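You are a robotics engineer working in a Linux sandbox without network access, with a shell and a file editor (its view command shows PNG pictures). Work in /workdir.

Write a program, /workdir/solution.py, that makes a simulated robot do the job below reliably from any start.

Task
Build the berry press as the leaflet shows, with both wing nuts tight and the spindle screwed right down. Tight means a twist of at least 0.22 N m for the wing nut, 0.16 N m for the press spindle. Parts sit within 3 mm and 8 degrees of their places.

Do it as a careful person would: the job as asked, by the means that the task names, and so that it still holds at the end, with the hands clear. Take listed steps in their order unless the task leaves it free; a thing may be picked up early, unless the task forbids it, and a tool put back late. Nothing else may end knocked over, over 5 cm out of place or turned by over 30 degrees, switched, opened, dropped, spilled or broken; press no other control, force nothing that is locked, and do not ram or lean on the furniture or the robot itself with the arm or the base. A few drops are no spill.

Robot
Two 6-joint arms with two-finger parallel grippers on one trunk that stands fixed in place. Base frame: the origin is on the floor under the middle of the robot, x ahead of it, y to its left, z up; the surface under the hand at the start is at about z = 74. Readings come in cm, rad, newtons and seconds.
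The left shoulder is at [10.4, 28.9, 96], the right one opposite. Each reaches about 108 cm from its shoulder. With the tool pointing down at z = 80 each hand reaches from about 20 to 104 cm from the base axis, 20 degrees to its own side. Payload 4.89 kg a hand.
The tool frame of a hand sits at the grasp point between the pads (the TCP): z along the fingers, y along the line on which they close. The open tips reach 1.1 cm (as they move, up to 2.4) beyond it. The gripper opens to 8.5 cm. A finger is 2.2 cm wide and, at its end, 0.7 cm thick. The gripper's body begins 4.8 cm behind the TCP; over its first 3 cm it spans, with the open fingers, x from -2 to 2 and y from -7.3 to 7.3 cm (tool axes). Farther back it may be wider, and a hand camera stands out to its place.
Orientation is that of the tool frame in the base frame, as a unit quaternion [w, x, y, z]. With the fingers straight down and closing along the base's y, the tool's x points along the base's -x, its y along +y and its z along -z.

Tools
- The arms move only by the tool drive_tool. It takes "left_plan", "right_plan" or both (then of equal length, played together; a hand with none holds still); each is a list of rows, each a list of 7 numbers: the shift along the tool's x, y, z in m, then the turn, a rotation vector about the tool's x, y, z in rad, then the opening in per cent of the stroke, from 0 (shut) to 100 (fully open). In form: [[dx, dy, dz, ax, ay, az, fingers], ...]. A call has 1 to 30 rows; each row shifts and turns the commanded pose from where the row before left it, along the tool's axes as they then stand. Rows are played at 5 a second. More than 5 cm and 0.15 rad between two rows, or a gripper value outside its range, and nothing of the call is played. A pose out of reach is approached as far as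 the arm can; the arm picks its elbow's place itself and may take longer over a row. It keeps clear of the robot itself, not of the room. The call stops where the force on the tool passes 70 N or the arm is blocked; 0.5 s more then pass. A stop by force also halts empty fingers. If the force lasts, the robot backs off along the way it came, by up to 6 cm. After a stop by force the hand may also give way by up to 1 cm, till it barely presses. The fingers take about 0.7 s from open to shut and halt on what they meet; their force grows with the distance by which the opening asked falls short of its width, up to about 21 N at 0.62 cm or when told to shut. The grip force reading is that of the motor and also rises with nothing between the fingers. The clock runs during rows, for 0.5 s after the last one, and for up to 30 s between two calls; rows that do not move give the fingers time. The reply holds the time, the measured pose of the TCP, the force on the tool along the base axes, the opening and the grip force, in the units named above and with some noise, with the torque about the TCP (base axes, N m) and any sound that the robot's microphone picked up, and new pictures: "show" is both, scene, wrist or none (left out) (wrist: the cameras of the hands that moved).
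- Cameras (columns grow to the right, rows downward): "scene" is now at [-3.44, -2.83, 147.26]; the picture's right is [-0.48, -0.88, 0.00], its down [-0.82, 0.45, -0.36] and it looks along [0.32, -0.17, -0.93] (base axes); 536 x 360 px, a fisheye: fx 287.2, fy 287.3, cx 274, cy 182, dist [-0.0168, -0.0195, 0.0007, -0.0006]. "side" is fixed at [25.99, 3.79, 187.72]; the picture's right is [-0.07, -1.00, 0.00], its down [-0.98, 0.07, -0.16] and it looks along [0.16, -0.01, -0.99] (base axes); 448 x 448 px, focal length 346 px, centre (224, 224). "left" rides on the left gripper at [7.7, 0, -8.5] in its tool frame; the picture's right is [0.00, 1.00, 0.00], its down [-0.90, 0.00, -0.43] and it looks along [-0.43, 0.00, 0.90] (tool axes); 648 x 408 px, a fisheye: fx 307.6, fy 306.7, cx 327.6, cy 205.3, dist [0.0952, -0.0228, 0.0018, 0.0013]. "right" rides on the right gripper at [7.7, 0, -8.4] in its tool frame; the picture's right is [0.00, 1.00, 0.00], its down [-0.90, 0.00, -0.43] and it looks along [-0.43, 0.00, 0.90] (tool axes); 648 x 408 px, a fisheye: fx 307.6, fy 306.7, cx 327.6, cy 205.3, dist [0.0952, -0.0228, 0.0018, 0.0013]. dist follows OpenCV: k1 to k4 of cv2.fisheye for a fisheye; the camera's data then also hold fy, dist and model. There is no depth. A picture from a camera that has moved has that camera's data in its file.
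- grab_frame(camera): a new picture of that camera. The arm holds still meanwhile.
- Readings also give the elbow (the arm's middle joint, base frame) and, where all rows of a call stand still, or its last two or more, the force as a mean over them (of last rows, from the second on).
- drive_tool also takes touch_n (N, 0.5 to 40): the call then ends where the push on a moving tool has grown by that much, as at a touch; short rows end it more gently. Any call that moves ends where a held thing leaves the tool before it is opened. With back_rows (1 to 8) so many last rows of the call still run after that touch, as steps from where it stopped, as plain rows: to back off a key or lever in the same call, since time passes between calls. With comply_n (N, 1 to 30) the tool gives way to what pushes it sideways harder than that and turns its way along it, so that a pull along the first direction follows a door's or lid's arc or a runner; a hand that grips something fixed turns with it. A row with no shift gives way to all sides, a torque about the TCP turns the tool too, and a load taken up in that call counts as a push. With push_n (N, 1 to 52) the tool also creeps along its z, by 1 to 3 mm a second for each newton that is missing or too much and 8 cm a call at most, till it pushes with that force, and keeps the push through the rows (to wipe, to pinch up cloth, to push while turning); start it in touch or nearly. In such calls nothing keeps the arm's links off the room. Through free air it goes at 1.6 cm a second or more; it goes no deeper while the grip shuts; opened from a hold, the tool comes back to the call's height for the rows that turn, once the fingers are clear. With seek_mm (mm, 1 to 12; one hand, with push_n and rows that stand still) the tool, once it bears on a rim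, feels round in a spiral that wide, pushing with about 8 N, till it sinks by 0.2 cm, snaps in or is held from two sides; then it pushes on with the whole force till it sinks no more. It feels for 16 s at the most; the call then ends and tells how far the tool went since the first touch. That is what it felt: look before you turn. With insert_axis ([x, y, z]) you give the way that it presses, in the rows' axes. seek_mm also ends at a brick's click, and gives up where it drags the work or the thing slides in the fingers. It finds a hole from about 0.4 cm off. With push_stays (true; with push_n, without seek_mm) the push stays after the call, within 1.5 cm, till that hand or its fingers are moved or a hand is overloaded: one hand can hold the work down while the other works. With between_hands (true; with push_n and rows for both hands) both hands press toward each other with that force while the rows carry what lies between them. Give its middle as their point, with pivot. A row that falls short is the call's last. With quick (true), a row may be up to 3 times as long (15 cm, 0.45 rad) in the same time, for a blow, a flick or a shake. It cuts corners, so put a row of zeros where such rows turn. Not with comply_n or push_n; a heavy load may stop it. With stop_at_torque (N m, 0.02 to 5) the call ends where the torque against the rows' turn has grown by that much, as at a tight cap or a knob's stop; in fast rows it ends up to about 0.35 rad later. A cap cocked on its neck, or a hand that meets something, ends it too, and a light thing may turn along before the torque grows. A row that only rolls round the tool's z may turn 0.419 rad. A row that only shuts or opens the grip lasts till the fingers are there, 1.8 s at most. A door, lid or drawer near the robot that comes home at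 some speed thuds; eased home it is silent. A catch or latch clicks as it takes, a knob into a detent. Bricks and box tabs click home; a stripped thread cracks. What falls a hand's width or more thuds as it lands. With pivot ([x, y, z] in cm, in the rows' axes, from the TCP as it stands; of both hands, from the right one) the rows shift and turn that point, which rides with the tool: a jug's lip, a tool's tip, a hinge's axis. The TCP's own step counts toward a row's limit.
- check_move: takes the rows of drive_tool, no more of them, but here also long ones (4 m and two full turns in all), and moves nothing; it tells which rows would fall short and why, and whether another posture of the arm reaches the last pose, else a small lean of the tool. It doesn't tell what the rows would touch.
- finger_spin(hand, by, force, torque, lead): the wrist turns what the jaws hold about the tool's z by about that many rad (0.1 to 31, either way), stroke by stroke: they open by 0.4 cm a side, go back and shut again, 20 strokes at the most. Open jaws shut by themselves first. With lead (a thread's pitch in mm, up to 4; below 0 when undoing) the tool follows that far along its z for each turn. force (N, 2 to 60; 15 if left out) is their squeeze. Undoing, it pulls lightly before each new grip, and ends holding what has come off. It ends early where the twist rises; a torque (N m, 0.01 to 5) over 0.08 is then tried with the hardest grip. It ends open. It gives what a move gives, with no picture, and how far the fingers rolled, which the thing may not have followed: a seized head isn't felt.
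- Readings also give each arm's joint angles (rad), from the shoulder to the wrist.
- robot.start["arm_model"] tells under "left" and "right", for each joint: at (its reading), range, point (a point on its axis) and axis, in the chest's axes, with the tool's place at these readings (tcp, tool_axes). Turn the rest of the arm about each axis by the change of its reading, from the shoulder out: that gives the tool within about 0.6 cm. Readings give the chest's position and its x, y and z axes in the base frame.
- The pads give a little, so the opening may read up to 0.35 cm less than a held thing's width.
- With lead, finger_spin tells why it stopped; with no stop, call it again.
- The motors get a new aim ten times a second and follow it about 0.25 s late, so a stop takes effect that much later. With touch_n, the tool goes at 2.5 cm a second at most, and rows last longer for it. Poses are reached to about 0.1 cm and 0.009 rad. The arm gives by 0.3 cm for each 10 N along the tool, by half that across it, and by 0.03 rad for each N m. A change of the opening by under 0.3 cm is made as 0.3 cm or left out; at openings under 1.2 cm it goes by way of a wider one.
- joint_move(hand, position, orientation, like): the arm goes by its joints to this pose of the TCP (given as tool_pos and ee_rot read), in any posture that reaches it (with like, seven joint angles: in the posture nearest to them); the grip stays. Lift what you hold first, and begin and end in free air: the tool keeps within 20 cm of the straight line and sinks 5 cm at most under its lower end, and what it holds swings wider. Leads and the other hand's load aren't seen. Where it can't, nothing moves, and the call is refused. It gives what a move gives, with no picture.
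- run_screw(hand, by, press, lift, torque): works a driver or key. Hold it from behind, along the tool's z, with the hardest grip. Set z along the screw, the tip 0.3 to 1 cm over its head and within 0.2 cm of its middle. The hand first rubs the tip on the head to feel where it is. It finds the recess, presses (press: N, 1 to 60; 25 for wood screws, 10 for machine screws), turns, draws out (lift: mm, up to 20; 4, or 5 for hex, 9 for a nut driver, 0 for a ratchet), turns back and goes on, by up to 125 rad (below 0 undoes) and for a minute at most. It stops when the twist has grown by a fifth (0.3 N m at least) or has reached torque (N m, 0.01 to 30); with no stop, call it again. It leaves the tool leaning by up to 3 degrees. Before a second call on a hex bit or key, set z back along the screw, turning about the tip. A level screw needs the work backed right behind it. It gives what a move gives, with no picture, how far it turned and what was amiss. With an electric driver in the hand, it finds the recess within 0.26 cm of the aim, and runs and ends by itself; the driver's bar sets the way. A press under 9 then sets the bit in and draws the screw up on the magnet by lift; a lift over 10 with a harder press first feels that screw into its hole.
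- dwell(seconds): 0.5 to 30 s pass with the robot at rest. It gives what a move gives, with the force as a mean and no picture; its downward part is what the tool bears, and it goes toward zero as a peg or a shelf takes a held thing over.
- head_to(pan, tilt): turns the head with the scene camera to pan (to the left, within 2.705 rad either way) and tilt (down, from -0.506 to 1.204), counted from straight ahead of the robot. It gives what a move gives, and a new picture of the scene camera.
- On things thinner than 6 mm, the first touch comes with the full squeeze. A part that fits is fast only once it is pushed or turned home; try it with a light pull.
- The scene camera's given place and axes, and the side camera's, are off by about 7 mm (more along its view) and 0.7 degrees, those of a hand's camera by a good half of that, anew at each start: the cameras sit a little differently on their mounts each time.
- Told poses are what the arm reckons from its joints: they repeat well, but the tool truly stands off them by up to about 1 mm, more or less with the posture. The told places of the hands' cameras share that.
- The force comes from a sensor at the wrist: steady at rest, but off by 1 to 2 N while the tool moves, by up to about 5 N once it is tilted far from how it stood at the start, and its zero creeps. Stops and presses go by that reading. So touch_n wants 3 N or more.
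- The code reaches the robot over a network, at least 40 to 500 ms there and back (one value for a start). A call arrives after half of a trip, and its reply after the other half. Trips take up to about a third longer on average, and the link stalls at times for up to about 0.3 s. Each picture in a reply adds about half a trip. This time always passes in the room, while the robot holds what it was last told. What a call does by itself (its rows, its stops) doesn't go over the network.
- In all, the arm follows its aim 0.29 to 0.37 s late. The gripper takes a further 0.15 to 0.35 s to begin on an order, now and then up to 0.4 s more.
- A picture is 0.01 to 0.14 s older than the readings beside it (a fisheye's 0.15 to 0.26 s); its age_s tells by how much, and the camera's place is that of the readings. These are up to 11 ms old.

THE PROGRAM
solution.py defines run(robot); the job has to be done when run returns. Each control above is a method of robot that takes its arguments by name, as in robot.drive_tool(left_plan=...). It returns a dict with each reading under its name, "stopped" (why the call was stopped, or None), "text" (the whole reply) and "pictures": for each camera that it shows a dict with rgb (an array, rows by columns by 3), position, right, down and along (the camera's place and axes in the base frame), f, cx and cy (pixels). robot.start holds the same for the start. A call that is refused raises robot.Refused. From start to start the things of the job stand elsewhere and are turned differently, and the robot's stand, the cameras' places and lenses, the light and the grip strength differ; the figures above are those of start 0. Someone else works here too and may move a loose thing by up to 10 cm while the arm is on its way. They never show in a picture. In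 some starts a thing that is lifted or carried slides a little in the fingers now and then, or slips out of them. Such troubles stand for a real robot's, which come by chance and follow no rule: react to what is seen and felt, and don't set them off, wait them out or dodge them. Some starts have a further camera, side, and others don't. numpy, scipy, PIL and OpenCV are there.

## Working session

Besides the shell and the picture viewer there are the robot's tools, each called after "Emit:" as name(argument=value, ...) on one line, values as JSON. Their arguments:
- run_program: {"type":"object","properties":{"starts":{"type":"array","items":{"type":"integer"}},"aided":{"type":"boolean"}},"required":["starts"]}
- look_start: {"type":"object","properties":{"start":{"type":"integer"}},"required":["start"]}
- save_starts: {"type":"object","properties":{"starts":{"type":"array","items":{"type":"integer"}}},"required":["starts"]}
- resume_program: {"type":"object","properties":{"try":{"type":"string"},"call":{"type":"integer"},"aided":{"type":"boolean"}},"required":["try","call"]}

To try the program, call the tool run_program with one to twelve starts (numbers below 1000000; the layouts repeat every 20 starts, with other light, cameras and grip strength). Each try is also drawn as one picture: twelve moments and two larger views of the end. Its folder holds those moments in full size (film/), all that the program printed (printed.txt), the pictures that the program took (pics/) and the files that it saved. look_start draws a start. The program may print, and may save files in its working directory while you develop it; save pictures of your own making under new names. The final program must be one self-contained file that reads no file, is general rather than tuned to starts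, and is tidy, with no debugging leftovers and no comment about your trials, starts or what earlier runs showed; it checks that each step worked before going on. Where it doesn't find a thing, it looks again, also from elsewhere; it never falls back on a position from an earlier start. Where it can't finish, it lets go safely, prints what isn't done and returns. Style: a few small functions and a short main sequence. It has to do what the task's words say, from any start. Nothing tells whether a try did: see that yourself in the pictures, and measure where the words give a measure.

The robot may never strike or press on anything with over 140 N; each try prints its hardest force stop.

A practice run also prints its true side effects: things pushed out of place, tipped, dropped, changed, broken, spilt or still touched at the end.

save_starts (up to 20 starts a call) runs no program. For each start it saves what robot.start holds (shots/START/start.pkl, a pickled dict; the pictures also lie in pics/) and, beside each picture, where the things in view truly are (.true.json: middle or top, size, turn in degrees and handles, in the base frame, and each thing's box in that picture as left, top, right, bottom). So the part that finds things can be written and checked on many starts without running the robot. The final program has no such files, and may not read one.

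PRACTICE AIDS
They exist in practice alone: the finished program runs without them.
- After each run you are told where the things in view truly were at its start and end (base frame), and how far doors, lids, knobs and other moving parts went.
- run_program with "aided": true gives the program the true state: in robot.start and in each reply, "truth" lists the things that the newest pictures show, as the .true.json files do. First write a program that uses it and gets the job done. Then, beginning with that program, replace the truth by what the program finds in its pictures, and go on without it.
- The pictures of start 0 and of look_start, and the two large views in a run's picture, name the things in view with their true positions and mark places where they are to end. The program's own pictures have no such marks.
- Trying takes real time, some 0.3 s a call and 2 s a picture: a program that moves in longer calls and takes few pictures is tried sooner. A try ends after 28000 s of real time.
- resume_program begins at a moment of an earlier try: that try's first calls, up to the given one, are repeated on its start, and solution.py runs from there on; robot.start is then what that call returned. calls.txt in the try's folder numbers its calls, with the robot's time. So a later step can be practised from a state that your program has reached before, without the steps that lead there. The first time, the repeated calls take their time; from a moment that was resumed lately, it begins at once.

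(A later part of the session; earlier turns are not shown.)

```bash
cd /workdir && cat src/c_shapes.py src/d_find.py
```

```text
# ---------------------------------------------------------------- the parts' edges
# An edge point is a row: its place, the edge's direction, and the way to its brighter side (or zeros).
# A shape gives a part's edge points in the part's own frame, as seen from the eye.

def line(start, end, count, bright=(0, 0, 0)):
    start, end = np.array(start, float), np.array(end, float)
    points = start + np.linspace(0, 1, count + 2)[1:-1, None] * (end - start)
    return np.hstack([points, np.tile(np.r_[unit(end - start), bright], (count, 1))])


def circle(centre, radius, count, inside=0):
    """inside is 1 where the inside is the brighter side, -1 where it is the darker."""
    angle = np.arange(count) * 2 * PI / count
    out = np.column_stack([np.cos(angle), np.sin(angle), 0 * angle])
    return np.hstack([centre + radius * out, np.cross(Z, out), -inside * out])


def rectangle(centre, half_x, half_y, counts, inside=0):
    x, y = half_x * X, half_y * Y
    return np.vstack([line(centre + s * a - b, centre + s * a + b, count, -inside * s * a)
                      for a, b, count in ((y, x, counts[0]), (x, y, counts[1])) for s in (1, -1)])


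def flanks(eye, foot, radius, height, count):
    """The two outlines of an upright cylinder."""
    toward = (eye - foot) * [1, 1, 0]
    cos = min(radius / (norm(toward) + 1e-9), 1.0)
    feet = [foot + radius * (cos * unit(toward) + s * np.sqrt(1 - cos ** 2) * np.cross(Z, unit(toward)))
            for s in (1, -1)]
    return np.vstack([line(point, point + height * Z, count) for point in feet])


def cuboid(eye, middle, halves):
    """The outline of a cuboid."""
    sides = np.diag(halves)
    return np.vstack([line(middle + a + b - side, middle + a + b + side, int(3 * side[k]) + 1)
                      for k, side in enumerate(sides)
                      for a in (sides[k - 1], -sides[k - 1]) for b in (sides[k - 2], -sides[k - 2])
                      if ((eye - middle - a) @ a > 0) != ((eye - middle - b) @ b > 0)])


def placed(pose, edges):
    return np.hstack([apply(pose, edges[:, :3]), edges[:, 3:6] @ pose[:3, :3].T, edges[:, 6:] @ pose[:3, :3].T])


def lying(shape, pose):
    """The shape as it is when its own frame has that pose."""
    return lambda eye: placed(pose, shape(apply(inv(pose), eye)))


def turned(eye, sections):
    """The visible edges of a stack of cylinders, each given by its foot, its top and its radius."""
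    edges = np.vstack([edge for foot, top, radius in sections for edge in (
        flanks(eye, foot * Z, radius, top - foot, int(5 * (top - foot))),
        circle(foot * Z, radius, int(16 * radius)), circle(top * Z, radius, int(16 * radius)))])
    rays = edges[:, None, :3] + unit(eye - edges[:, None, :3]) * np.arange(0.2, 10, 0.2)[:, None]
    out, up = norm(rays[..., :2], axis=-1), rays[..., 2]
    hidden = np.any([(foot < up) & (up < top) & (out < radius - 0.02) for foot, top, radius in sections], (0, 2))
    return edges[~hidden]


# The pan's origin is the middle of its platform, with the posts on its x axis.
PLATFORM, POST, SHOULDER, BEAM_TOP, STUD_TOP = 3.4, 10.4, 8.8, 10.55, 11.8
SLOTS = [turn(k * PI / 4 * Z) @ level(5.21 * X, PI / 2) for k in range(8)]
RACK_PLACES = [shift([x, y, 0]) for y in (2.6, -2.6) for x in (-7.5, -2.5, 2.5, 7.5)]


def slot_edges(eye):
    return np.vstack([placed(slot, rectangle(0 * Z, 1.85, 0.45, (8, 2), -1)) for slot in SLOTS])


def post_edges(eye):
    return np.vstack([edges for foot in (POST * X, -POST * X) for edges in (
        flanks(eye, foot, 0.8, SHOULDER, 10), circle(foot + SHOULDER * Z, 0.8, 14),
        flanks(eye, foot + SHOULDER * Z, 0.4, 3, 6))])


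def rim_edges(eye):
    return np.vstack([circle(-0.69 * Z, 8.5, 50, 1), circle(-0.69 * Z, 8.1, 50, -1)])


def pan_edges(eye):
    return np.vstack([slot_edges(eye)[::2], post_edges(eye), rim_edges(eye)])


def frame_edges(eye):
    """The pan with the beam on its posts."""
    return np.vstack([rim_edges(eye), placed(shift(SHOULDER * Z), beam_edges(eye))])


def rack_edges(eye):
    return rectangle(2.35 * Z, 10.4, 4.4, (30, 16), 1)


def empty_place_edges(eye):
    return rectangle(2.35 * Z, 1.88, 0.48, (8, 4), -1)


def stave_edges(eye):
    """A stave seen edge on. Its origin is where it is gripped, 1.3 below the middle of its top."""
    near = 1.755 * np.sign(eye[0])
    ends = [line([near, -0.3, -6.63], [near, 0.3, -6.63], 8), line([-near, -0.3, 1.35], [-near, 0.3, 1.35], 8, -Z)]
    return np.vstack(ends + [line([near, y, -6.7], [near, y, 1.3], 14) for y in (0.4, -0.4)])


def stave_outline(eye):
    return cuboid(eye, -2.7 * Z, [1.78, 0.39, 3.98])


def stave_top_edges(eye):
    return rectangle(8.55 * Z, 1.77, 0.39, (12, 4))


def plate_edges(eye):
    return np.vstack([circle(1.35 * Z, 4.37, 70, 1), circle(1.45 * Z, 1.83, 24, -1), circle(5.55 * Z, 1.05, 16)])


def hoop_edges(eye):
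    return np.vstack([circle(1.8 * Z, 6.36, 70, 1), circle(1.8 * Z, 4.91, 60, -1)])


def beam_edges(eye):
    return np.vstack([rectangle(1.75 * Z, 11.98, 1.48, (30, 4), 1), circle(2.17 * Z, 0.78, 14, -1),
                      circle(2.17 * Z, 1.34, 40)] + [circle([x, 0, 1.75], 0.49, 14) for x in (POST, -POST)])


def beam_outline(eye):
    """The beam seen from the side or from below."""
    ring = circle(2.17 * Z, 1.34, 40) if unit(eye)[2] > -0.6 else circle(0 * Z, 0.67, 30, -1)
    return np.vstack([cuboid(eye, 0.875 * Z, [11.98, 1.48, 0.86]), ring])


def nut_edges(eye):
    return np.vstack([circle(1.26 * Z, 0.43, 14, -1), circle(1.26 * Z, 0.85, 20)]
                     + [rectangle(np.array([x, 0, 2.13]), 0.42, 0.19, (3, 1)) for x in (1.6, -1.6)])


def nut_side_edges(eye):
    wing = np.array([[0.95, 0, 0.33], [1.5, 0, 0.5], [2.2, 0, 1.35], [1.9, 0, 2.1], [1.2, 0, 2.1], [0.87, 0, 1.3]])
    wing = np.vstack([line(start, end, 3) for start, end in zip(wing, wing[1:])])
    return np.vstack([turned(eye, [(0, 1.26, 0.85)]), wing, placed(turn(PI * Z), wing)])


def spindle_edges(eye):
    """The spindle's origin is the middle of its knob."""
    edges = turned(eye, [(-6.75, -3.9, 0.42), (-3.9, -1.87, 0.54), (-1.87, -0.8, 1.03), (-0.8, 0.9, 2.03)])
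    return edges[(abs(edges[:, 2]) > 0.79)]


def block_edges(eye):
    return np.vstack([circle(5.6 * Z, 0.71, 16, -1), rectangle(5.6 * Z, 2.8, 2.8, (10, 10), 1)])


# ---------------------------------------------------------------- finding things on the table

CELL = 0.25
GRID = np.stack(np.meshgrid(np.arange(14, 90, CELL), np.arange(-68, 68, CELL), TABLE, indexing="ij"), -1)[:, :, 0]

# How a thing looks from above: its edges, and a blot of one colour at some height over the table,
# which looks the same again after a turn by the period. A sure sighting has at least the merit;
# the share of its edges that may match other things by chance doesn't count.
Looks = namedtuple("Looks", "name edges colour height period merit blot chance", defaults=[0.0])


def disc(x, y, radius, hole=-1.0):
    return (hole < np.hypot(x, y)) & (np.hypot(x, y) < radius)


def box(x, y, half_x, half_y):
    return (abs(x) < half_x) & (abs(y) < half_y)


def tipped(position, tilt):
    """The pose of a part that has tipped over about its x axis, with its top toward -x."""
    return shift(position) @ turn(-tilt * Y) @ turn(PI / 2 * Z)


def rolled(height, angle):
    """The pose of the beam when it is rolled about its length, with its middle at that height."""
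    return shift(height * Z) @ turn(angle * X) @ shift(-0.875 * Z)


SPINDLE_LYING = shift(2.42 * Z) @ turn(1.26 * Y)
NUT_TIPPED = [tipped([1.6, 0, 0.9], PI / 2) @ turn(roll * Z) for roll in (0.32, -0.32)]
NUT_TIPPED += [tipped([1.38, 0, 1.38], 2.1)]
BEAM_ROLLED = [rolled(1.5, PI / 2), rolled(1.5, -PI / 2), rolled(1.3, PI)]
STAVE_FALLEN = tipped([-2.7, 0, 0.39], PI / 2)

PAN = Looks("pan", lying(pan_edges, shift(PLATFORM * Z)), "blue", 2.7, PI, 0.3,
            lambda x, y: disc(x, y, 8.5) | box(x, y, 11.8, 1.5))
RACK = Looks("rack", rack_edges, "wood", 2.4, PI, 0.2, lambda x, y: box(x, y, 10.4, 4.4))
EMPTY_RACK = RACK._replace(colour="any", merit=0.5)
BLOCK = Looks("block", block_edges, "any", 5.6, PI / 2, 0.4, lambda x, y: box(x, y, 2.8, 2.8))
PLATE = Looks("plate", plate_edges, "pale", 1.3, 0.1, 0.4, lambda x, y: disc(x, y, 4.4, 1.8))
HOOP = Looks("hoop", hoop_edges, "pale", 1.8, 0.1, 0.3, lambda x, y: disc(x, y, 6.4, 4.9))
BEAM = Looks("beam", beam_edges, "wood", 1.7, PI, 0.35, lambda x, y: box(x, y, 12, 1.5))
NUT = Looks("wing nut", nut_edges, "brass", 1.3, PI, 0.4, lambda x, y: disc(x, y, 0.95) | box(x, y, 2.2, 0.3))
SPINDLE = Looks("spindle", lying(spindle_edges, SPINDLE_LYING), "red", 2.4, 2 * PI, 0.15,
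                lambda x, y: box(x, y, 1.2, 2.3) | box(x + 1.2, y, 0.9, 1.1))
TIPPED_NUTS = [Looks("wing nut", lying(nut_side_edges, rest), "brass", 1.0, 2 * PI, 0.4,
                     lambda x, y: box(x - 1, y, 0.8, 0.9) | disc(x - 0.2, abs(y) - 1.55, 0.75))
               for rest in NUT_TIPPED]
ROLLED_BEAMS = [BEAM._replace(edges=lying(beam_outline, rest), merit=0.38) for rest in BEAM_ROLLED]
FALLEN_STAVE = Looks("stave", lying(stave_outline, STAVE_FALLEN), "wood", 0.4, PI, 0.12,
                     lambda x, y: box(x, y, 4, 1.8), chance=0.67)
ALL_LOOKS = [PAN, RACK, EMPTY_RACK, BLOCK, PLATE, HOOP, BEAM, NUT, SPINDLE, *TIPPED_NUTS, *ROLLED_BEAMS, FALLEN_STAVE]


def top_view(views, height):
    """The colours at that height as seen from above, as multiples of the table's colour."""
    points, total, weights = GRID + height * Z, 1e-30, 1e-30
    for view in views:
        seen = view.shows(points)
        rgb = cv2.remap(view.rgb, view.project(points).astype(np.float32), None, cv2.INTER_LINEAR) + 8.0
        weight = (seen * unit(at(view.pose) - points)[..., 2] ** 60)[..., None]
        total, weights = total + weight * rgb / np.median(rgb[seen], axis=0), weights + weight
    return total / weights


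def colours(rgb):
    red, yellow = np.log(rgb[..., 0] / rgb[..., 1]), np.log(rgb[..., 1] / rgb[..., 2])
    raw = {"blue": -red - yellow - 0.2, "wood": red + yellow - 0.15, "pale": (rgb.max(-1) - 1.4) / 2,
           "brass": 1.3 * yellow - 0.12, "red": red - 2 * np.maximum(yellow - 0.1, 0) - 0.15}
    raw["any"] = np.max(list(raw.values()), axis=0)
    return {name: np.clip(4 * value, 0, 1).astype(np.float32) for name, value in raw.items()}


def blots(views, looks):
    """The poses on the table at which the thing's blot shows with bare table round it, and how well."""
    tints = colours(top_view(views, looks.height))
    yaws, scores = np.arange(0, looks.period, PI / 24), []
    x, y = np.mgrid[-14:14.1:CELL, -14:14.1:CELL]
    for yaw in yaws:
        inside = looks.blot(x * np.cos(yaw) + y * np.sin(yaw), y * np.cos(yaw) - x * np.sin(yaw))
        fringe = binary_dilation(inside, iterations=5) & ~binary_dilation(inside)
        scores.append(cv2.filter2D(tints[looks.colour], -1, inside / inside.sum())
                      - cv2.filter2D(tints["any"], -1, fringe / fringe.sum()))
    best, yaw = np.max(scores, axis=0), yaws[np.argmax(scores, axis=0)]
    peaks = zip(*np.nonzero((best == grey_dilation(best, 21)) & (best > 0.15)))
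    return [(level(GRID[peak], yaw[peak]), best[peak]) for peak in sorted(peaks, key=lambda peak: -best[peak])[:12]]


def sightings(views, name, sureness=1.0):
    """How and where the thing shows on the table, by both its blot and its edges; the best first."""
    found = []
    for looks in filter(lambda looks: looks.name == name, ALL_LOOKS):
        smear = max(0.5, looks.height / 4)
        for pose, score in blots(views, looks):
            view = max(views, key=lambda view: unit(at(view.pose) - at(pose))[2] ** 3
                       * view.shows(apply(pose, outline(looks.edges, view, pose)[:, :3])).mean())
            pose, share = fit([view], looks.edges, pose, [smear, smear, 0.1, 0, 0, 0.12])
            found.append((score * (share - looks.chance) / looks.merit, looks, pose))
    found.sort(key=lambda item: -item[0])
    return [(looks, pose) for k, (merit, looks, pose) in enumerate(found)
            if merit > sureness and all(distance(pose, better) > 2.5 for *_, better in found[:k])]


def solve_mount(views, pan):
    """The camera's mount and the pan's pose with which the pan's slots match in all the views."""
    poses = [fit([view], pan_edges, pan, [0.6, 0.6, 0.6, 0.01, 0.01, 0.05])[0] for view in views]
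    state = np.r_[np.zeros(6), at(pan), yaw_of(pan)]

    def gaps(state):
        for view in views:
            view.pose = view.told @ nudge(state[:6])
        pose = level(state[6:9], state[9])
        return np.hstack([np.sum(normal * (view.project(apply(pose, points)) - found), 1)[strength > 0.3]
                          for view, (points, found, normal, strength) in zip(views, seen)])

    for _ in range(3):
        seen = [nearest_edges(view, outline(slot_edges, view, pose), pose, 2) for view, pose in zip(views, poses)]
        state = least_squares(gaps, state, loss="cauchy", f_scale=0.4, x_scale="jac").x
        poses = [level(state[6:9], state[9])] * len(views)
    if np.sum(abs(gaps(state)) < 0.7) < 110 * len(views):
        raise Failed("the pan's slots don't match from all sides")
    pans = [poses[0] @ turn(k * PI / 4 * Z) for k in range(4)]
    return nudge(state[:6]), max(pans, key=lambda pose: sum(match(view, post_edges, pose) for view in views))
```

```bash
cd /workdir && cat src/e_hand.py
```

```text
# ---------------------------------------------------------------- the arms

TRAVEL = 101.0
STROKE = 8.5


class Hand:
    """One arm: its readings, the pose it was last told (aim), and its camera's mount."""

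    def __init__(self, robot, side):
        self.robot, self.side = robot, side
        model = robot.start["arm_model"][side]
        self.base = np.array(model["point"][0])
        self.offset = (model["tcp"] - self.base) @ model["axis"][1]
        self.home = pointing([42, np.sign(self.base[1]) * 48, 106])
        self.mount, self.pan, self.held, self.gap = np.eye(4), None, None, STROKE
        self.read(robot.start)
        self.aim = self.pose

    def read(self, reply):
        w, x, y, z = reply[self.side + "_ee_rot"]
        self.pose = shift(reply[self.side + "_tool_pos"]) @ turn(Rotation.from_quat([x, y, z, w]).as_rotvec())
        self.opening = reply[self.side + "_gripper_width"]
        self.force = np.array(reply.get(self.side + "_mean force", reply[self.side + "_ft_force"]))
        self.moment = np.array(reply[self.side + "_moment"])
        self.stopped = reply.get("stopped")

    def holds(self):
        return self.gap == 0 and self.opening > 0.4

    def bearing(self, pose):
        """The tool's yaw at which the wrist is in the middle of its range there."""
        x, y, _ = at(pose) - self.base
        return np.arctan2(y, x) - np.arcsin(self.offset / max(np.hypot(x, y), 25))

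    def roll(self, pose):
        return wrap(yaw_of(pose) - self.bearing(pose))

    def wrist(self, pose):
        """Where the forearm ends when the tool has that pose."""
        across = turn(self.bearing(pose) * Z)[:3, 1]
        return apply(pose, -24.2 * Z) + 10 * unit(np.cross(across, pose[:3, 2]))

    def rows(self, poses, step, bend=0.145):
        """Rows from the aim through the poses, turning the way that the wrist can go."""
        rows, last = [], self.aim
        for start, end in zip([self.aim, *poses], poses):
            swing = self.bearing(end) + self.roll(end) - self.bearing(start) - self.roll(start)
            lean = rotvec_of(inv(turn(swing * Z) @ start) @ end)
            count = int(max(distance(start, end) / step, (abs(swing) + norm(lean)) / bend)) + 1
            for part in np.arange(1, count + 1) / count:
                pose = turn(part * swing * Z) @ start @ turn(part * lean)
                pose[:3, 3] = at(start) + part * (at(end) - at(start))
                change, last = inv(last) @ pose, pose
                rows.append([*at(change) / 100, *rotvec_of(change)])
        return rows

    def plan(self, rows):
        return {self.side + "_plan": [[*map(float, row), min(100.0, 100.0 * self.gap / STROKE)] for row in rows]}

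    def play(self, rows, **options):
        """Plays rows, and tells whether they ran to their end."""
        for first in range(0, len(rows), 30):
            self.read(self.robot.drive_tool(**self.plan(rows[first:first + 30]), **options))
            if self.stopped:
                self.aim = self.pose
                return False
        return True

    def move(self, *poses, step=4.5, **options):
        """Goes through the poses, and tells whether it got to the last one."""
        there = self.play(self.rows(poses, step), **options) and distance(self.pose, poses[-1]) < 0.5
        self.aim = poses[-1] if there else self.pose
        miss = inv(self.aim) @ self.pose
        self.aim = self.aim @ nudge(0.3 * np.r_[at(miss), rotvec_of(miss)])
        return there

    def route(self, pose):
        """Up, across above everything on the table, and down."""
        return raised(self.aim, max(TRAVEL, self.aim[2, 3])), raised(pose, max(TRAVEL, pose[2, 3])), pose

    def reaches(self, pose):
        return "short" not in self.robot.check_move(**self.plan(self.rows(self.route(pose), 30, 0.8)))["text"]

    def first_in_reach(self, poses):
        return next(filter(self.reaches, poses), None)

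    def travel(self, pose):
        if not self.move(*self.route(pose)) and (self.stopped or not self.move(pose)):
            raise Failed(f"the {self.side} hand was stopped or lost its load on the way")

    def twist(self, angle, per_row=0.41, lead=0.0, **options):
        """Turns clockwise about the tool's axis, sinking by the lead for each turn; tells whether it got through."""
        count = int(abs(angle) / per_row) + 1
        sink = lead * angle / (2 * PI)
        self.aim = self.aim @ level(sink * Z, angle)
        return self.play([np.r_[sink / 100 * Z, angle * Z] / count] * count, **options)

    def rest(self, rows=2):
        self.play(np.zeros((rows, 6)))

    def jaws(self, gap):
        self.gap = gap
        self.play(np.zeros((1, 6)))

    def look(self):
        picture = self.robot.grab_frame(camera=self.side)["pictures"][self.side]
        return View(picture, self.pose, self.opening, self.mount)

    def go_home(self):
        if distance(self.aim, self.home) > 1:
            self.travel(self.home)


def clearance(tool, gap, points):
    """How near the points come to the gripper, taken as a stack of boxes, on its way down to that pose."""
    local = apply(inv(tool), np.vstack([points - up * Z for up in (0, 1, 2, 3.5, 5, 7, 10)]))
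    boxes = [(-1.1, 1.1, gap / 2 + 1.3, -2, tip_reach(gap)), (-1.9, 1.9, min(gap / 2 + 3.4, 7.3), -4, -1.5),
             (-2, 2, 6.3 + gap / 8.5, -9, -4), (-5.6, 9.5, 4, -14, -8.3), (-6, 6, 6, -30, -14)]
    return min(norm(local - np.clip(local, [back, -half, top], [front, half, tip]), axis=1).min()
               for back, front, half, top, tip in boxes)
```

```bash
cd /workdir && cat src/f_parts.py src/g_job.py
```

```text
# ---------------------------------------------------------------- how each part is held and put in

# A way to hold a part: the tool's pose over its spot, the width between the pads and how unwelcome it is.
# A makeshift grasp serves only to set the part aside, in the given pose, for a better one.
Grasp = namedtuple("Grasp", "pose width cost aside")

# A part as it lies. rest: its pose on the spot where it was sighted; turns: how many ways round it is the same;
# slack: how it may slide in the fingers; room: how much wider than the part the jaws open;
# tint: a mix of the colour channels in which its outline stands out while it is held.
Part = namedtuple("Part", "looks rest edges turns grasps slack heights room tint", defaults=[np.eye(3)])

# Heights over a part's place: where it is looked at, where it begins to go in, where it counts as in,
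# and how far the hand lowers it at the most.
Heights = namedtuple("Heights", "hover entry inside lowest", defaults=[-0.3])


def grasp(point, width, depth, yaw=0.0, pitch=0.0, cost=0.0, aside=None):
    """The pads close on the point, with the finger tips that far beyond it."""
    pose = pointing(point, yaw, pitch) @ shift((depth - tip_reach(width)) * Z)
    return Grasp(pose, width, cost + 10 * (aside is not None), aside)


def low_grasp(x, width, yaw, pitch, aside):
    """A leaning grasp with the finger tips just clear of the table."""
    point = [x, 0, 0.15 + 1.1 * np.sin(abs(pitch))]
    return grasp(point, width, 0, yaw, pitch, 8 * abs(abs(pitch) - 0.6), aside)


UPRIGHT, IN_RACK = np.eye(4), shift(7.3 * Z)
RACKED_STAVE = Part(RACK._replace(name="stave", edges=stave_top_edges), IN_RACK, stave_edges, 2,
                    [grasp(7.3 * Z, 0.8, 1.2)], [0.15, 0.05, 0.4, 0.005, 0.04, 0.005], Heights(9, 2, 1),
                    room=1.6, tint=np.outer([1, 0, -0.85], [1, 1, 1]))
LYING_STAVE = Part(FALLEN_STAVE, STAVE_FALLEN, stave_outline, 2,
                   [low_grasp(-2.3, 3.56, yaw, np.cos(yaw) * pitch, IN_RACK)
                    for yaw in (0, PI) for pitch in (0.45, 0.6, 0.8)]
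                   + [low_grasp(x, 3.56, 0, pitch, STAVE_FALLEN) for x in (0, -3, 3) for pitch in (0, -0.2, 0.2)],
                   [0.05, 0.2, 0.3, 0.06, 0.005, 0.005], Heights(5, 2, 1), room=1.6)
PLATES = [Part(PLATE, UPRIGHT, plate_edges, 12,
               [grasp(4.5 * Z, 2.2, 1.3, pitch=pitch, cost=-5 * pitch) for pitch in (0, -0.25, -0.5)],
               [0.2, 0.05, 0.3, 0.01, 0.1, 0], Heights(8, 6, 1), room=1.8)]
HOOPS = [Part(HOOP, UPRIGHT, hoop_edges, 12, [grasp([0, side, 1.8], 1.5, 1.5) for side in (-5.6, 5.6)],
              [0.2, 0.05, 0.3, 0.03, 0.05, 0], Heights(4, 1.5, 1.3, 0.85), room=1.8)]
BEAMS = [Part(BEAM, UPRIGHT, beam_edges, 2,
              [grasp([x, 0, 1.6], 3, 1.35, cost=abs(x + 2.5)) for x in (-2.5, -3.5, -1)]
              + [grasp([x, 0, 1.6], 3, 1.35, cost=abs(x), aside=UPRIGHT) for x in (-5, 5, 2.5)],
              [0.3, 0.05, 0.3, 0.005, 0.05, 0.01], Heights(5, 3, 1), room=1.8)]
BEAMS += [BEAMS[0]._replace(looks=looks, rest=rest, edges=beam_outline, turns=1,
                            grasps=[grasp([x, 0, top], width, 1.4, yaw, aside=aside)
                                    for x in (-3, 3) for yaw in (0, PI)])
          for looks, rest, (top, width, aside) in zip(ROLLED_BEAMS, BEAM_ROLLED, [
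              (3, 1.75, rolled(1.8, 0.8)), (3, 1.75, rolled(1.8, -0.8)), (2.2, 3, rolled(6.5, 2.0))])]
NUTS = [Part(NUT, UPRIGHT, nut_edges, 2,
             [grasp(1.6 * Z, 4.4, 1.35, PI / 2)]
             + [grasp(1.6 * Z, width, 1.35 - 0.7 * abs(pitch), yaw, pitch, 2 * abs(pitch), UPRIGHT)
                for width, yaw in ((4.4, PI / 2), (1.85, 0)) for pitch in (0, -0.3, 0.3, -0.55, 0.55, -0.8)],
             [0.15, 0.05, 0.2, 0.01, 0.1, 0.05], Heights(2, 0.45, 0.9), room=1.4)]
NUTS += [NUTS[0]._replace(looks=looks, rest=rest, edges=nut_side_edges, turns=1,
                          grasps=[low_grasp(x, 4.3, 0, pitch, tipped(0.4 * Z, 0.47))])
         for looks, rest, (x, pitch) in zip(TIPPED_NUTS, NUT_TIPPED, [(0, 0), (0, 0), (0.7, 0.55)])]
SPINDLES = [Part(SPINDLE, SPINDLE_LYING, spindle_edges, 1,
                 [grasp(2.45 * Z, 4.8, 1.3, 0, pitch, 1.9 + 3 * pitch) for pitch in (-0.63, -0.45, -0.3)]
                 + [grasp([x, 0, 2.45 + 0.3 * x], width, depth, yaw, np.cos(yaw) * pitch, abs(x), SPINDLE_LYING)
                    for x, width, depth, pitch in ((0, 4.8, 1.3, 0), (1, 4.8, 0.6, -0.3), (1, 4.8, 0.9, -0.6),
                                                   (-3.5, 1.1, 0.8, 0)) for yaw in (0, PI)],
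                 [0.15, 0.05, 0.15, 0.01, 0.08, 0], Heights(5.3, 3.3, 1.6), room=1.6)]


# ---------------------------------------------------------------- keeping track of the table

SURVEY_SPOTS = {"left": [(66, 12), (46, 24)], "right": [(44, -24), (64, -44)]}
# Views of the pan: how far beyond its middle and how high over it, the tool's yaw and its pitch.
PAN_VIEWS = [(3, 26, 0, 0), (-6, 17, 0, 0.5), (3, 16, -1.2, 0), (3, 16, -2.4, 0), (3, 16, 0, 0),
             (3, 16, 1.2, 0), (3, 16, 2.4, 0), (5, 17, 1.8, -0.45)]


class Bench:
    """The two hands, and what is known of the things on the table."""

    def __init__(self, robot):
        self.hands = [Hand(robot, "left"), Hand(robot, "right")]
        self.loose = {"pan": 1, "rack": 1, "block": 1, "plate": 1, "hoop": 1, "beam": 1, "wing nut": 2, "spindle": 1}
        self.seen, self.built, self.surveys = {}, [(pan_edges, np.eye(4))], 0

    def call(self, hand):
        """Sends the other hand out of the way."""
        self.hands[hand is self.hands[0]].go_home()
        return hand

    def nearest_hands(self, pose):
        return sorted(self.hands, key=lambda hand: norm(hand.base - at(pose)))

    def survey(self):
        """Looks over the whole table, each time from somewhat other places."""
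        views, aside = [], 5 * np.sin(self.surveys * np.array([1.3, 2.2, 0]))
        for hand in self.hands:
            hand.gap = STROKE
            for x, y in SURVEY_SPOTS[hand.side]:
                self.call(hand).travel(pointing([x, y, 107] + aside, 0, -0.44))
                views.append(hand.look())
        self.seen = {name: [find for find in sightings(views, name, 0.5) if not self.behind_pan(find[1])][:count]
                     for name, count in self.loose.items() if count}
        self.surveys += 1

    def behind_pan(self, pose):
        """The leaflet stands there, and its drawings look like parts."""
        ahead, aside, _ = at(pose) - at(pose if self.loose["pan"] else self.hands[0].pan)
        return ahead > 18 and abs(aside) < 38

    def sight(self, name):
        """Yields how and where such things lie, each made sure of from right above it."""
        for _, guess in self.seen.get(name, []):
            hand = self.call(self.nearest_hands(guess)[0])
            above = hand.first_in_reach(level(at(guess), hand.bearing(guess)) @ pointing([out, 0, 20], 0, pitch)
                                        for out, pitch in ((6, -0.44), (2, 0)))
            if above is not None:
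                hand.travel(above)
                hand.jaws(STROKE)
                yield from [find for find in sightings([hand.look()], name) if distance(find[1], guess) < 3][:1]

    def seek(self, *names):
        """Yields such things; asked for more than were seen, it looks round anew."""
        for attempt in range(8):
            if attempt:
                self.survey()
            for name in names:
                yield from self.sight(name)
        raise Failed(f"there is no {names[-1]} to be seen and taken")

    def obstacles(self, target):
        """Points on all things but the one at the target."""
        things = [(shape, self.hands[0].pan @ place) for shape, place in self.built]
        things += [(looks.edges, pose) for finds in self.seen.values() for looks, pose in finds
                   if distance(pose, target) > 2]
        return np.vstack([apply(pose, shape(np.array([1.0, 1.0, 99.0]))[:, :3]) for shape, pose in things])

    def add(self, part, spot, place):
        """Notes that the part from the spot is now on the press."""
        self.built.append((part.edges, place))
        name = part.looks.name
        self.loose[name] -= 1
        self.seen[name] = [find for find in self.seen.get(name, []) if distance(find[1], spot) > 2][:self.loose[name]]


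def measure_pan(hand, pan):
    """Finds the pan's exact pose as this hand reckons it, and the mount of the hand's camera."""
    centre, views = level(at(pan), hand.bearing(pan)), []
    hand.travel(centre @ pointing([3, 0, 26]))
    for out, up, yaw, pitch in PAN_VIEWS:
        hand.move(centre @ turn(yaw * Z) @ pointing([out, 0, up], 0, pitch))
        views.append(hand.look())
    hand.mount, hand.pan = solve_mount(views, pan)


def find_pan(bench):
    left, right = bench.hands
    for _, spot in bench.seek("pan"):
        try:
            measure_pan(bench.call(right), spot @ shift(PLATFORM * Z))
            measure_pan(bench.call(left), right.pan)
            break
        except Failed as mishap:
            print(f"Trying again: {mishap}.")
    bench.loose["pan"] = 0
    bench.survey()


def follow_press(bench, hand):
    """Looks at the press from above and, if it has shifted, notes its new pose; gives the view."""
    hand.travel(level(at(hand.pan), hand.bearing(hand.pan)) @ pointing([3, 0, 24]))
    view = hand.look()
    (_, unmoved), (pose, share) = (
        max((fit([view], shape, hand.pan, slack) for shape in (pan_edges, frame_edges)), key=lambda found: found[1])
        for slack in ([0.03, 0.03, 0.05, 0, 0, 0.002], [1, 1, 0.05, 0, 0, 0.1]))
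    way = raised(pose, hand.pan[2, 3]) @ inv(hand.pan)
    if share > max(0.35, unmoved + 0.1):
        for each in bench.hands:
            each.pan = way @ each.pan
    return view


# ---------------------------------------------------------------- picking and placing

def choose_grasp(bench, part, spot, mishaps):
    """The hand, a grasp with room for its gripper, and the spot turned to suit; after mishaps it tries others."""
    points = bench.obstacles(spot)
    poses = [spot @ turn(2 * PI * k / part.turns * Z) for k in range(part.turns)]
    ways = [(pose, hold, clearance(pose @ hold.pose, hold.width + part.room, points))
            for pose in poses for hold in part.grasps]
    for hand in bench.nearest_hands(spot):
        costs = [hold.cost + abs(hand.roll(pose @ hold.pose)) + 2 * max(1.5 - room, 0) for pose, hold, room in ways]
        costs += np.random.default_rng(mishaps).uniform(0, 6 * max(mishaps - 1, 0), len(costs))
        for pose, hold, room in (ways[k] for k in np.argsort(costs)):
            if room > 0.3 and bench.call(hand).reaches(pose @ hold.pose):
                return hand, hold, pose
    raise Failed(f"there is no room to grip the {part.looks.name}")


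def pick(hand, part, hold, spot):
    """Takes the part from the spot, after a last look from close by."""
    hand.gap = hold.width + part.room
    hand.travel(shift(3.8 * Z) @ spot @ hold.pose)
    spot, share = fit([hand.look()], part.looks.edges, spot, [0.1, 0.1, 0.03, 0, 0, 0.02])
    if share < 0.3 or not hand.move(shift(3.5 * Z) @ spot @ hold.pose, spot @ hold.pose, step=0.5, touch_n=5):
        raise Failed(f"the {part.looks.name} is no longer where it was")
    hand.jaws(0)
    if abs(hand.opening - hold.width) > 0.3:
        hand.jaws(hold.width + part.room)
        raise Failed(f"the fingers missed the {part.looks.name}")
    hand.held = inv(hand.pose) @ spot @ part.rest
    hand.move(shift(3 * Z) @ hand.aim, step=1)


def let_go(hand, room):
    hand.jaws(hand.opening + room)
    back = hand.aim @ shift(-3 * Z)
    hand.move(back, raised(back, hand.aim[2, 3] + 5), step=2)


def set_down(hand):
    """Lowers whatever the hand still holds till it touches, and opens the fingers."""
    if hand.holds():
        hand.move(raised(hand.aim, TABLE + 2), step=0.5, touch_n=4)
    if hand.gap == 0:
        let_go(hand, 1.2)


def best_goal(bench, hand, places):
    """Of equally good places in the pan's frame, the one that the hand gets to most easily."""
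    points = bench.obstacles(hand.pose)

    def cost(place):
        tool = hand.pan @ place @ inv(hand.held)
        return abs(hand.roll(tool)) + max(1 - clearance(tool, hand.opening, points), 0)

    for place in sorted(places, key=cost):
        if hand.reaches(hand.pan @ place @ inv(hand.held)):
            return hand.pan @ place
    raise Failed("its place is out of reach")


def went_in(hand, part, goal):
    return (inv(goal) @ hand.pose @ hand.held)[2, 3] < part.heights.inside


POKES = [shift(0.085 * np.sqrt(k) * np.array([np.cos(2.4 * k), np.sin(2.4 * k), 0])) for k in range(18)]


def look_at_held(hand, part, held, pose):
    """Sees how the part sits in the fingers, from here and from the pose, so against two backgrounds."""
    first = hand.look()
    hand.move(pose)
    second = hand.look()
    if not hand.holds():
        raise Failed(f"the {part.looks.name} slipped out")
    for view in (first, second):
        view.pose, view.tool, view.smooth = second.pose, second.tool, np.maximum(view.smooth @ part.tint, 0) + 0.004
    guess = hand.pose @ held
    fits = (fit([first, second], part.edges, shift(-slid * Z) @ guess, part.slack) for slid in (0, 0.3, 0.6))
    found, share = max(fits, key=lambda found: found[1] - 0.1 * distance(found[0], guess))
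    hand.held = inv(hand.pose) @ found if share > 0.3 else held


def insert(hand, part, goal, is_in=went_in, push=8):
    """Lowers the held part into its place; where it catches, looks again and tries a little to the side."""
    held, heights = hand.held, part.heights
    over = shift(heights.hover * Z) @ goal @ inv(held)
    hand.travel(shift(5 * Z) @ over)
    for poke in POKES:
        look_at_held(hand, part, held, over)
        tool = goal @ poke @ inv(hand.held)
        hand.move(shift((heights.entry + 0.7) * Z) @ tool, step=2)
        hand.move(shift(heights.lowest * Z) @ tool, step=0.25, touch_n=push)
        if hand.holds() and is_in(hand, part, goal):
            return
        hand.move(raised(hand.aim, over[2, 3]), shift(5 * Z) @ over, step=2)
    raise Failed(f"the {part.looks.name} doesn't go in")


def lay_in(hand, part, goal, **options):
    insert(hand, part, goal, **options)
    let_go(hand, 0.7 * part.room)
    return goal


def free_spots(bench, part, spot):
    """Roomy spots on the table, those near the part's spot first."""
    points, own = bench.obstacles(spot)[::3], part.looks.edges(99 * Z)[::4, :3]

    def cost(other):
        gaps = norm(apply(other, own)[:, None, :2] - points[:, :2], axis=-1)
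        crowding = max(np.max(6 + (points[:, 2] - TABLE) / 2 - gaps), 0)
        return distance(spot, other) + 2 * abs(yaw_of(inv(spot) @ other)) + 10 * crowding

    places = np.mgrid[40:60:4, -52:53:4, TABLE:TABLE + 1].reshape(3, -1).T
    return sorted((way @ turn(yaw_of(spot) * Z) for place in places for way in around(place, 8)), key=cost)[:160]


def rack_spots(bench):
    return [rack @ place @ way for _, rack in bench.seen["rack"] for place in RACK_PLACES for way in around(0 * Z, 2)]


def set_aside(bench, hand, part, spot, pose):
    points = bench.obstacles(spot)
    spots = rack_spots(bench) if pose is IN_RACK else free_spots(bench, part, spot)
    tools = [other @ pose @ inv(hand.held) for other in spots]
    tool = hand.first_in_reach(tool for tool in tools
                               if hand.wrist(tool)[2] > TABLE + 18 and clearance(tool, STROKE, points) > 1)
    if tool is None:
        raise Failed(f"there is no room to set the {part.looks.name} aside")
    lay_in(hand, part, tool @ hand.held, push=4)


def check_seat(bench, hand, part, place):
    """Makes sure, from close by or else from above, that the part sits in its place on the press."""
    for view in (hand.look(), follow_press(bench, hand)):
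        pose, share = fit([view], part.edges, hand.pan @ place, [0.1, 0.1, 0.2, 0.02, 0.02, 0.03])
        if share > 0.35 and distance(pose, hand.pan @ place) < 0.5:
            return
    raise Failed(f"the {part.looks.name} doesn't sit in its place")


def put_back(bench, hand, part, spot):
    """Lets the fingers finish closing and, if the part is still between them, returns it to its spot."""
    hand.rest(5)
    if hand.holds():
        with suppress(Failed):
            insert(hand, part, spot @ part.rest, push=4)
    set_down(hand)
    follow_press(bench, hand)


def mount(bench, parts, finds, places, put_in):
    """Takes the next part that is found and puts it in one of the places; after a mishap it begins anew."""
    mishaps = 0
    for looks, spot in finds:
        part = next(part for part in parts if part.looks is looks)
        try:
            hand, hold, spot = choose_grasp(bench, part, spot, mishaps)
            pick(hand, part, hold, spot)
            if hold.aside is not None:
                set_aside(bench, hand, part, spot, hold.aside)
                mishaps = 0
                continue
            place = inv(hand.pan) @ put_in(hand, part, best_goal(bench, hand, places))
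            check_seat(bench, hand, part, place)
            return bench.add(part, spot, place)
        except Failed as mishap:
            print(f"Trying again: {mishap}.")
            mishaps += 1
            for hand in bench.hands:
                if hand.gap == 0:
                    put_back(bench, hand, part, spot)


# ---------------------------------------------------------------- screwing

def thread_caught(hand, *_):
    """Turns the held part under a light push, and feels whether it then withstands a pull."""
    hand.twist(hand.roll(hand.aim) + 2.4, 0.26, push_n=3, stop_at_torque=0.2)
    hand.aim = raised(hand.aim, hand.pose[2, 3])
    for _ in range(6):
        hand.move(shift(0.12 * Z) @ hand.aim)
        hand.rest()
        if hand.force[2] < -4:
            hand.move(shift(-0.12 * Z) @ hand.aim)
            return True
    return False


def tighten(hand, torque):
    """Grips firmly and turns on in small steps till the part withstands the torque; tells whether it does."""
    if hand.gap > 0:
        hand.twist(-0.25)
        hand.jaws(0)
    for _ in range(30):
        hand.twist(0.025)
        first = hand.moment[2]
        hand.rest()
        if min(first, hand.moment[2]) >= torque:
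            return True
    return False


def screw_stroke(hand, gap, lead, torque):
    """Turns the part, with the jaws at that gap, as far as the wrist goes; tells whether it got tight."""
    unloaded = hand.moment[2]
    hand.jaws(gap)
    while hand.roll(hand.aim) > -1.5:
        ran_free = hand.twist(hand.roll(hand.aim) + 1.6, 0.112, lead, stop_at_torque=0.1)
        if not ran_free and tighten(hand, unloaded + torque):
            return True
    return False


def screw_down(hand, position, span, back, **stroke):
    """Turns the part under the hand, half a turn at a time, till it is tight."""
    for _ in range(20):
        hand.jaws(span + 1.4)
        hand.twist(-back)
        hand.move(pointing(position, yaw_of(hand.aim)))
        tight, back = screw_stroke(hand, **stroke), PI + 0.15
        if tight:
            break
    let_go(hand, span + 1.4 - hand.opening)
    if not tight:
        raise Failed("it doesn't get tight")


# ---------------------------------------------------------------- the steps of the leaflet

def stave_finds(bench):
    """The staves in the rack in turn, and then any that has fallen."""
    bench.loose["stave"] = len(SLOTS)
    for looks, spot in bench.seek("rack", "stave"):
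        if looks is FALLEN_STAVE:
            yield looks, spot
        else:
            view = bench.nearest_hands(spot)[0].look()
            yield from [(RACKED_STAVE.looks, place) for place in spot @ RACK_PLACES
                        if match(view, empty_place_edges, place) < 0.8]


def set_staves(bench):
    """The slots beside the posts come first, with the hand leaning so that it clears the post."""
    finds, leaning = stave_finds(bench), RACKED_STAVE._replace(grasps=[grasp(7.3 * Z, 0.8, 1.2, pitch=0.5)])
    for slot, part in zip((0, 4, 1, 2, 3, 5, 6, 7), [leaning] * 2 + [RACKED_STAVE] * 6):
        mount(bench, [part, LYING_STAVE], finds, SLOTS[slot] @ around(4.7 * Z, 2), lay_in)


def hoop_went_on(hand, part, goal):
    """Where the hoop's far side catches on a stave, it tips in the fingers."""
    pose, _ = fit([hand.look()], hoop_edges, hand.pose @ hand.held, part.slack)
    return went_in(hand, part, goal) and norm(pose[:2, 2]) < 0.035


def slip_hoop_on(hand, part, goal):
    """The hoop slides the last bit by itself, as the inner finger would pinch a stave."""
    return lay_in(hand, part, goal, is_in=hoop_went_on, push=4)


def screw_nut_on(hand, part, goal):
    """The nut is started by its wing tips; then the half open fingers drive its wings like a fork."""
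    insert(hand, part, goal, is_in=thread_caught, push=3)
    seat = at(raised(goal, hand.pan[2, 3] + BEAM_TOP))
    screw_down(hand, seat + 3.0 * Z, span=4.4, back=4.1, gap=2.6, lead=0.0, torque=0.29)
    return level(seat, yaw_of(hand.pose) + 0.83)


def screw_spindle_in(hand, part, goal):
    """The spindle is stood in the ring by a leaning hand, and then gripped anew from above."""
    seat = shift(-1.6 * Z) @ lay_in(hand, part, goal)
    hand.move(pointing(at(seat) + 8 * Z, hand.bearing(seat) + 1.6))
    screw_down(hand, at(seat) + 1.4 * Z, span=4.8, back=0.0, gap=0.0, lead=0.4, torque=0.25)
    return seat


def step(parts, position, ways, put_in):
    """The step that brings a part to that position on the press, any of so many ways round."""
    return lambda bench: mount(bench, parts, bench.seek(parts[0].looks.name), around(position, ways), put_in)


STEPS = [("finding the pan", find_pan),
         ("staves", set_staves),
         ("plate", step(PLATES, 0 * Z, 12, lay_in)),
         ("hoop", step(HOOPS, 4.5 * Z, 2, slip_hoop_on)),
         ("beam", step(BEAMS, SHOULDER * Z, 2, lay_in)),
         ("first wing nut", step(NUTS, [POST, 0, STUD_TOP - 0.45], 36, screw_nut_on)),
         ("second wing nut", step(NUTS, [-POST, 0, STUD_TOP - 0.45], 36, screw_nut_on)),
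         ("spindle", step(SPINDLES, 14.45 * Z, 24, screw_spindle_in))]


def run(robot):
    bench = Bench(robot)
    for done, (name, do) in enumerate(STEPS):
        try:
            do(bench)
        except (Failed, robot.Refused) as failure:
            print(f"Stopped at '{name}': {failure}. Not done:", ", ".join(name for name, _ in STEPS[done:]))
            break
    else:
        print("The press is built.")
    for hand in bench.hands:
        set_down(hand)
        hand.move(*hand.route(hand.home))
```

```bash
cd /workdir && cat dev/dbg.py dev/sm.py; ls runs; ls runs/030* | head -30
```

```text
# ---- debug wrappers
import sys as _sys, pickle as _pickle
np.set_printoptions(precision=2, suppress=True, linewidth=200)
_D = {'truth': [], 'n': 0, 't': 0, 'log': open('log.txt', 'w'), 'fits': [], 'hand': None}
def _log(*a): print('%6.1f' % _D['t'], *a, file=_D['log'], flush=True)
def _six(T): return np.r_[at(T), np.degrees(rotvec_of(T))].round(2)
class _Robot:
    def __init__(s, r): s.r = r; s.start = r.start; s.Refused = r.Refused
    def __getattr__(s, name):
        def call(**kw):
            out = getattr(s.r, name)(**kw); _D['n'] += 1
            if out.get('truth'): _D['truth'] = out['truth']
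            _D['t'] = out.get('time_s', _D['t'])
            if name == 'check_move' and 'short' in out['text']: _log('   check:', out['text'][:130])
            elif name == 'drive_tool':
                extra = [l[:110] for l in out['text'].split('\n') if l[:5] not in ('left_', 'right', 'left ', 'chest', 'head ', 'time_') and 'changed by as much' not in l]
                if extra: _log('   #%d' % _D['n'], extra)
            return out
        return call
def _near(pose):
    if not _D['truth']: return ''
    t = min(_D['truth'], key=lambda t: norm(t['centre'] - at(pose)) + 99 * (t['name'] == 'press pan'))
    return 'T %s %s %s %s' % (t['name'].split()[-1], t['centre'], t['yaw'], t['tilt'])
_fit0 = fit
def fit(views, shape, guess, slack):
    pose, share = _fit0(views, shape, guess, slack); who = _sys._getframe(1).f_code.co_name.replace('look_at_held', 'insert')
    if who not in ('sightings', 'solve_mount', '<listcomp>'):
        who = _sys._getframe(2).f_code.co_name.replace('look_at_held', 'insert').replace('<genexpr>', 'follow_press') if who == '<genexpr>' else who
        if who != 'follow_press': _log('  fit', who, shape.__name__, 'v%d' % views[-1].n, _six(inv(guess) @ pose), '%.2f' % share, at(pose), _near(pose) if who != 'pick' else '')
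        _D['fits'].append((who, shape.__name__, views[-1].n, views[-1].side, views[-1].tool, views[-1].opening, views[-1].pose, guess, pose, share, _D['hand'].pan))
        _pickle.dump(_D['fits'], open('fits.pkl', 'wb'))
    return pose, share
_look0 = Hand.look
def _look(self):
    v = _look0(self); v.n = _D['k'] = _D.get('k', -1) + 1; v.side = self.side; _D['hand'] = self; return v
Hand.look = _look
def _wrap(name, after=None):
    f = globals()[name]
    def g(*a, **k):
        try: out = f(*a, **k)
        except Failed as e: _log(name, 'FAILED', e, '#%d' % _D['n']); raise
        if after: _log(name, '#%d' % _D['n'], after(out, *a))
        return out
    globals()[name] = g
_NAMES = {v: k for k, v in list(globals().items()) if isinstance(v, Looks)}
_wrap('pick', lambda o, h, p, g, s: (p.looks.name, h.side, h.opening, round(float(g.cost), 1)))
_wrap('sightings', lambda o, v, l, *a: '%s v%d %s' % (l, v[-1].n, [np.r_[ALL_LOOKS.index(k), at(p)[:2], np.degrees(yaw_of(p))].round(1).tolist() for k, p in o]))
_wrap('solve_mount', lambda o, *a: '%s %s' % (_six(o[0]), _six(o[1])))
_wrap('went_in', lambda o, h, p, goal: '%s %s %s F %s' % (p.looks.name, o, _six(inv(goal) @ h.pose @ h.held), h.force))
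insert.__defaults__ = tuple(went_in if callable(d) else d for d in insert.__defaults__)
_wrap('follow_press', lambda o, b, h: _six(h.pan))
_wrap('look_at_held', lambda o, h, p, held, pose: '%s %s' % (p.looks.name, _six(inv(held) @ h.held)))
_wrap('thread_caught', lambda o, h, p, goal: '%s %s' % (o, _six(inv(goal) @ h.pose @ h.held)))
_wrap('tighten', lambda o, h, t: '%s %s' % (o, _D.pop('m', None)))
_rest0 = Hand.rest
def _rest(self, *a):
    _rest0(self, *a)
    if _sys._getframe(1).f_code.co_name == 'tighten': _D.setdefault('m', []).append(float(self.moment[2]))
    else: _log('   force', self.force)
Hand.rest = _rest
for _n in ('set_aside', 'screw_down'): _wrap(_n, lambda o, *a: '')
for _n in ('insert', 'choose_grasp', 'best_goal', 'mount', 'check_seat'): _wrap(_n)
_run0 = run
def run(robot):
    _run0(_Robot(robot)); _log('end')
import sys,glob,re
import numpy as np
for d in sorted(glob.glob(f'/workdir/runs/{sys.argv[1]}_*'), key=lambda d:int(d.split('start')[1])):
    out=[]
    for l in open(d+'/log.txt'):
        if 'went_in' in l:
            v=np.array(re.search(r'\[(.*?)\]',l).group(1).split(),float); nm=l.split()[3]
            out.append((nm[:2] if 'True' in l else '')+('(%.1f)'%v[2] if 'False' in l or v[2]>.4 else '')+(' ' if 'True' in l else ''))
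        elif 'thread_caught' in l: out.append('nut ' if 'True' in l else '(n)')
        elif 'tighten' in l:
            m=eval(l[l.index('['):]); out.append('T%d:%.2f/%.2f '%(len(m),m[-1],max(m)))
        elif 'FAILED' in l: out.append('<'+' '.join(l.split()[3:6]+l.split()[-2:])+'> ')
        elif 'set_aside' in l: out.append('aside ')
    print(d.split('_')[1][5:], ''.join(out)[:600])
002_start0
003_start0
004_start0
005_start0
006_start0
007_start0
008_start0
009_start0
010_start0
011_start0
012_start0
013_start20
013_start21
013_start22
013_start23
013_start24
013_start25
013_start26
013_start27
013_start28
013_start29
014_start22
015_start30
015_start31
015_start32
015_start33
015_start34
015_start35
015_start36
015_start37
015_start38
015_start39
015_start41
015_start49
016_start0
016_start1
016_start13
016_start2
016_start3
016_start4
016_start5
016_start6
016_start7
016_start8
017_start0
017_start1
017_start2
017_start3
017_start4
017_start5
017_start6
017_start7
017_start8
017_start9
018_start10
018_start11
018_start12
018_start14
018_start15
018_start16
018_start17
018_start18
018_start19
019_start50
019_start51
019_start52
019_start53
019_start54
019_start55
019_start56
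019_start57
019_start58
019_start59
020_start53
021_start53
022_start60
022_start61
022_start62
022_start63
022_start66
022_start68
022_start69
022_start73
023_start53
024_start80
024_start81
024_start82
024_start83
024_start84
024_start85
024_start86
024_start87
024_start88
024_start89
024_start93
024_start98
025_start61
025_start62
025_start63
025_start73
025_start81
025_start93
026_start60
026_start62
026_start63
026_start66
026_start84
026_start85
027_start66
027_start84
027_start85
027_start93
027_start98
028_start80
028_start81
028_start82
028_start87
028_start88
028_start89
029_start101
029_start107
029_start108
029_start110
029_start111
029_start112
029_start113
029_start114
029_start115
029_start116
029_start117
029_start119
030_start108
030_start114
030_start120
030_start122
030_start123
030_start124
030_start125
030_start126
030_start128
030_start129
030_start134
030_start138
runs/030_start108:
calls.txt
film.png
fits.pkl
log.txt
printed.txt
solution.py

runs/030_start114:
calls.txt
film.png
fits.pkl
log.txt
printed.txt
solution.py

runs/030_start120:
calls.txt
film.png
fits.pkl
log.txt
printed.txt
solution.py

runs/030_start122:
calls.txt
film.png
fits.pkl
log.txt
printed.txt
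```

```bash
cd /workdir && python3 dev/sm.py 030; grep -h tighten runs/030_start128/log.txt runs/030_start120/log.txt; tail -20 runs/030_start128/printed.txt; tail -5 runs/030_start128/calls.txt
```

```text
108 st st st st st st st (1.8)(1.7)(1.8)st pl ho(0.9) be wi aside nut T12:0.34/0.34 nut T9:0.29/0.29 sp aside sp T9:0.27/0.27 
114 st st st st st st st st pl ho(1.0) be <the wing nut out #303> <the wing nut out #303> <the wing nut out #303> nut T10:0.31/0.31 wi aside nut T9:0.31/0.31 sp T8:0.25/0.25 
120 st st st st st st st st pl ho(0.9) be nut T12:0.37/0.37 nut T9:0.26/0.26 sp T10:0.28/0.28 
122 st st st st st st st st pl ho(0.8) be wi aside <the wing nut was #310> wi aside nut T11:0.32/0.32 nut T8:0.35/0.35 sp T9:0.24/0.24 
123 st st st st st st st st pl ho(0.8) <the beam is was #261> be nut T9:0.34/0.34 nut T9:0.37/0.37 sp T9:0.27/0.27 
124 st st st st st st st st pl <the hoop is was #238> ho(0.9) be nut T11:0.30/0.30 <the wing nut out #426> <the wing nut out #426> nut T7:0.35/0.35 sp T7:0.25/0.25 
125 st st st st st st st (1.9)st <the left hand way #226> pl ho(0.8) be nut T10:0.31/0.31 nut T14:0.31/0.33 sp aside sp T10:0.25/0.25 
126 st st (1.8)(1.8)(1.7)st (2.1)st st st st st pl ho(0.8) be nut T9:0.30/0.30 nut T14:0.33/0.33 sp T8:0.26/0.26 
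128 st st st st st st st st pl ho(0.8) be wi aside nut T8:0.26/0.26 nut T5:0.24/0.24 <there is no spindle #525> sp aside sp T8:0.19/0.19 
129 st st st (1.9)(1.9)st st st st st pl ho(0.8) <the beam is was #274> be wi aside nut T5:0.30/0.30 nut T2:0.28/0.28 sp T9:0.22/0.22 
134 st st st st st (1.7)(1.8)(1.9)st st st pl ho(0.9) be wi aside nut T13:0.31/0.31 nut T8:0.33/0.33 sp T8:0.26/0.26 
138 st st st st st st st st pl ho(0.8) be nut T10:0.30/0.30 wi aside nut T7:0.32/0.32 sp T10:0.25/0.25 
 793.5 tighten #402 True [0.16, 0.19, 0.18, 0.21, 0.13, 0.23, 0.19, 0.26]
1079.4 tighten #516 True [0.15, 0.05, 0.12, 0.15, 0.24]
1363.7 tighten #640 True [0.08, 0.07, 0.12, 0.13, 0.13, 0.16, 0.16, 0.19]
 825.8 tighten #387 True [0.07, 0.13, 0.1, 0.14, 0.19, 0.24, 0.22, 0.27, 0.19, 0.24, 0.25, 0.37]
1098.4 tighten #495 True [0.1, 0.14, 0.07, 0.22, 0.23, 0.22, 0.21, 0.09, 0.26]
1298.7 tighten #580 True [0.09, 0.12, 0.11, 0.16, 0.16, 0.19, 0.19, 0.22, 0.2, 0.28]
Trying again: there is no room to grip the spindle.
The press is built.
643 1367.0 s grab_frame
644 1369.0 s drive_tool
645 1369.2 s grab_frame
646 1371.5 s drive_tool
647 1374.7 s drive_tool
```

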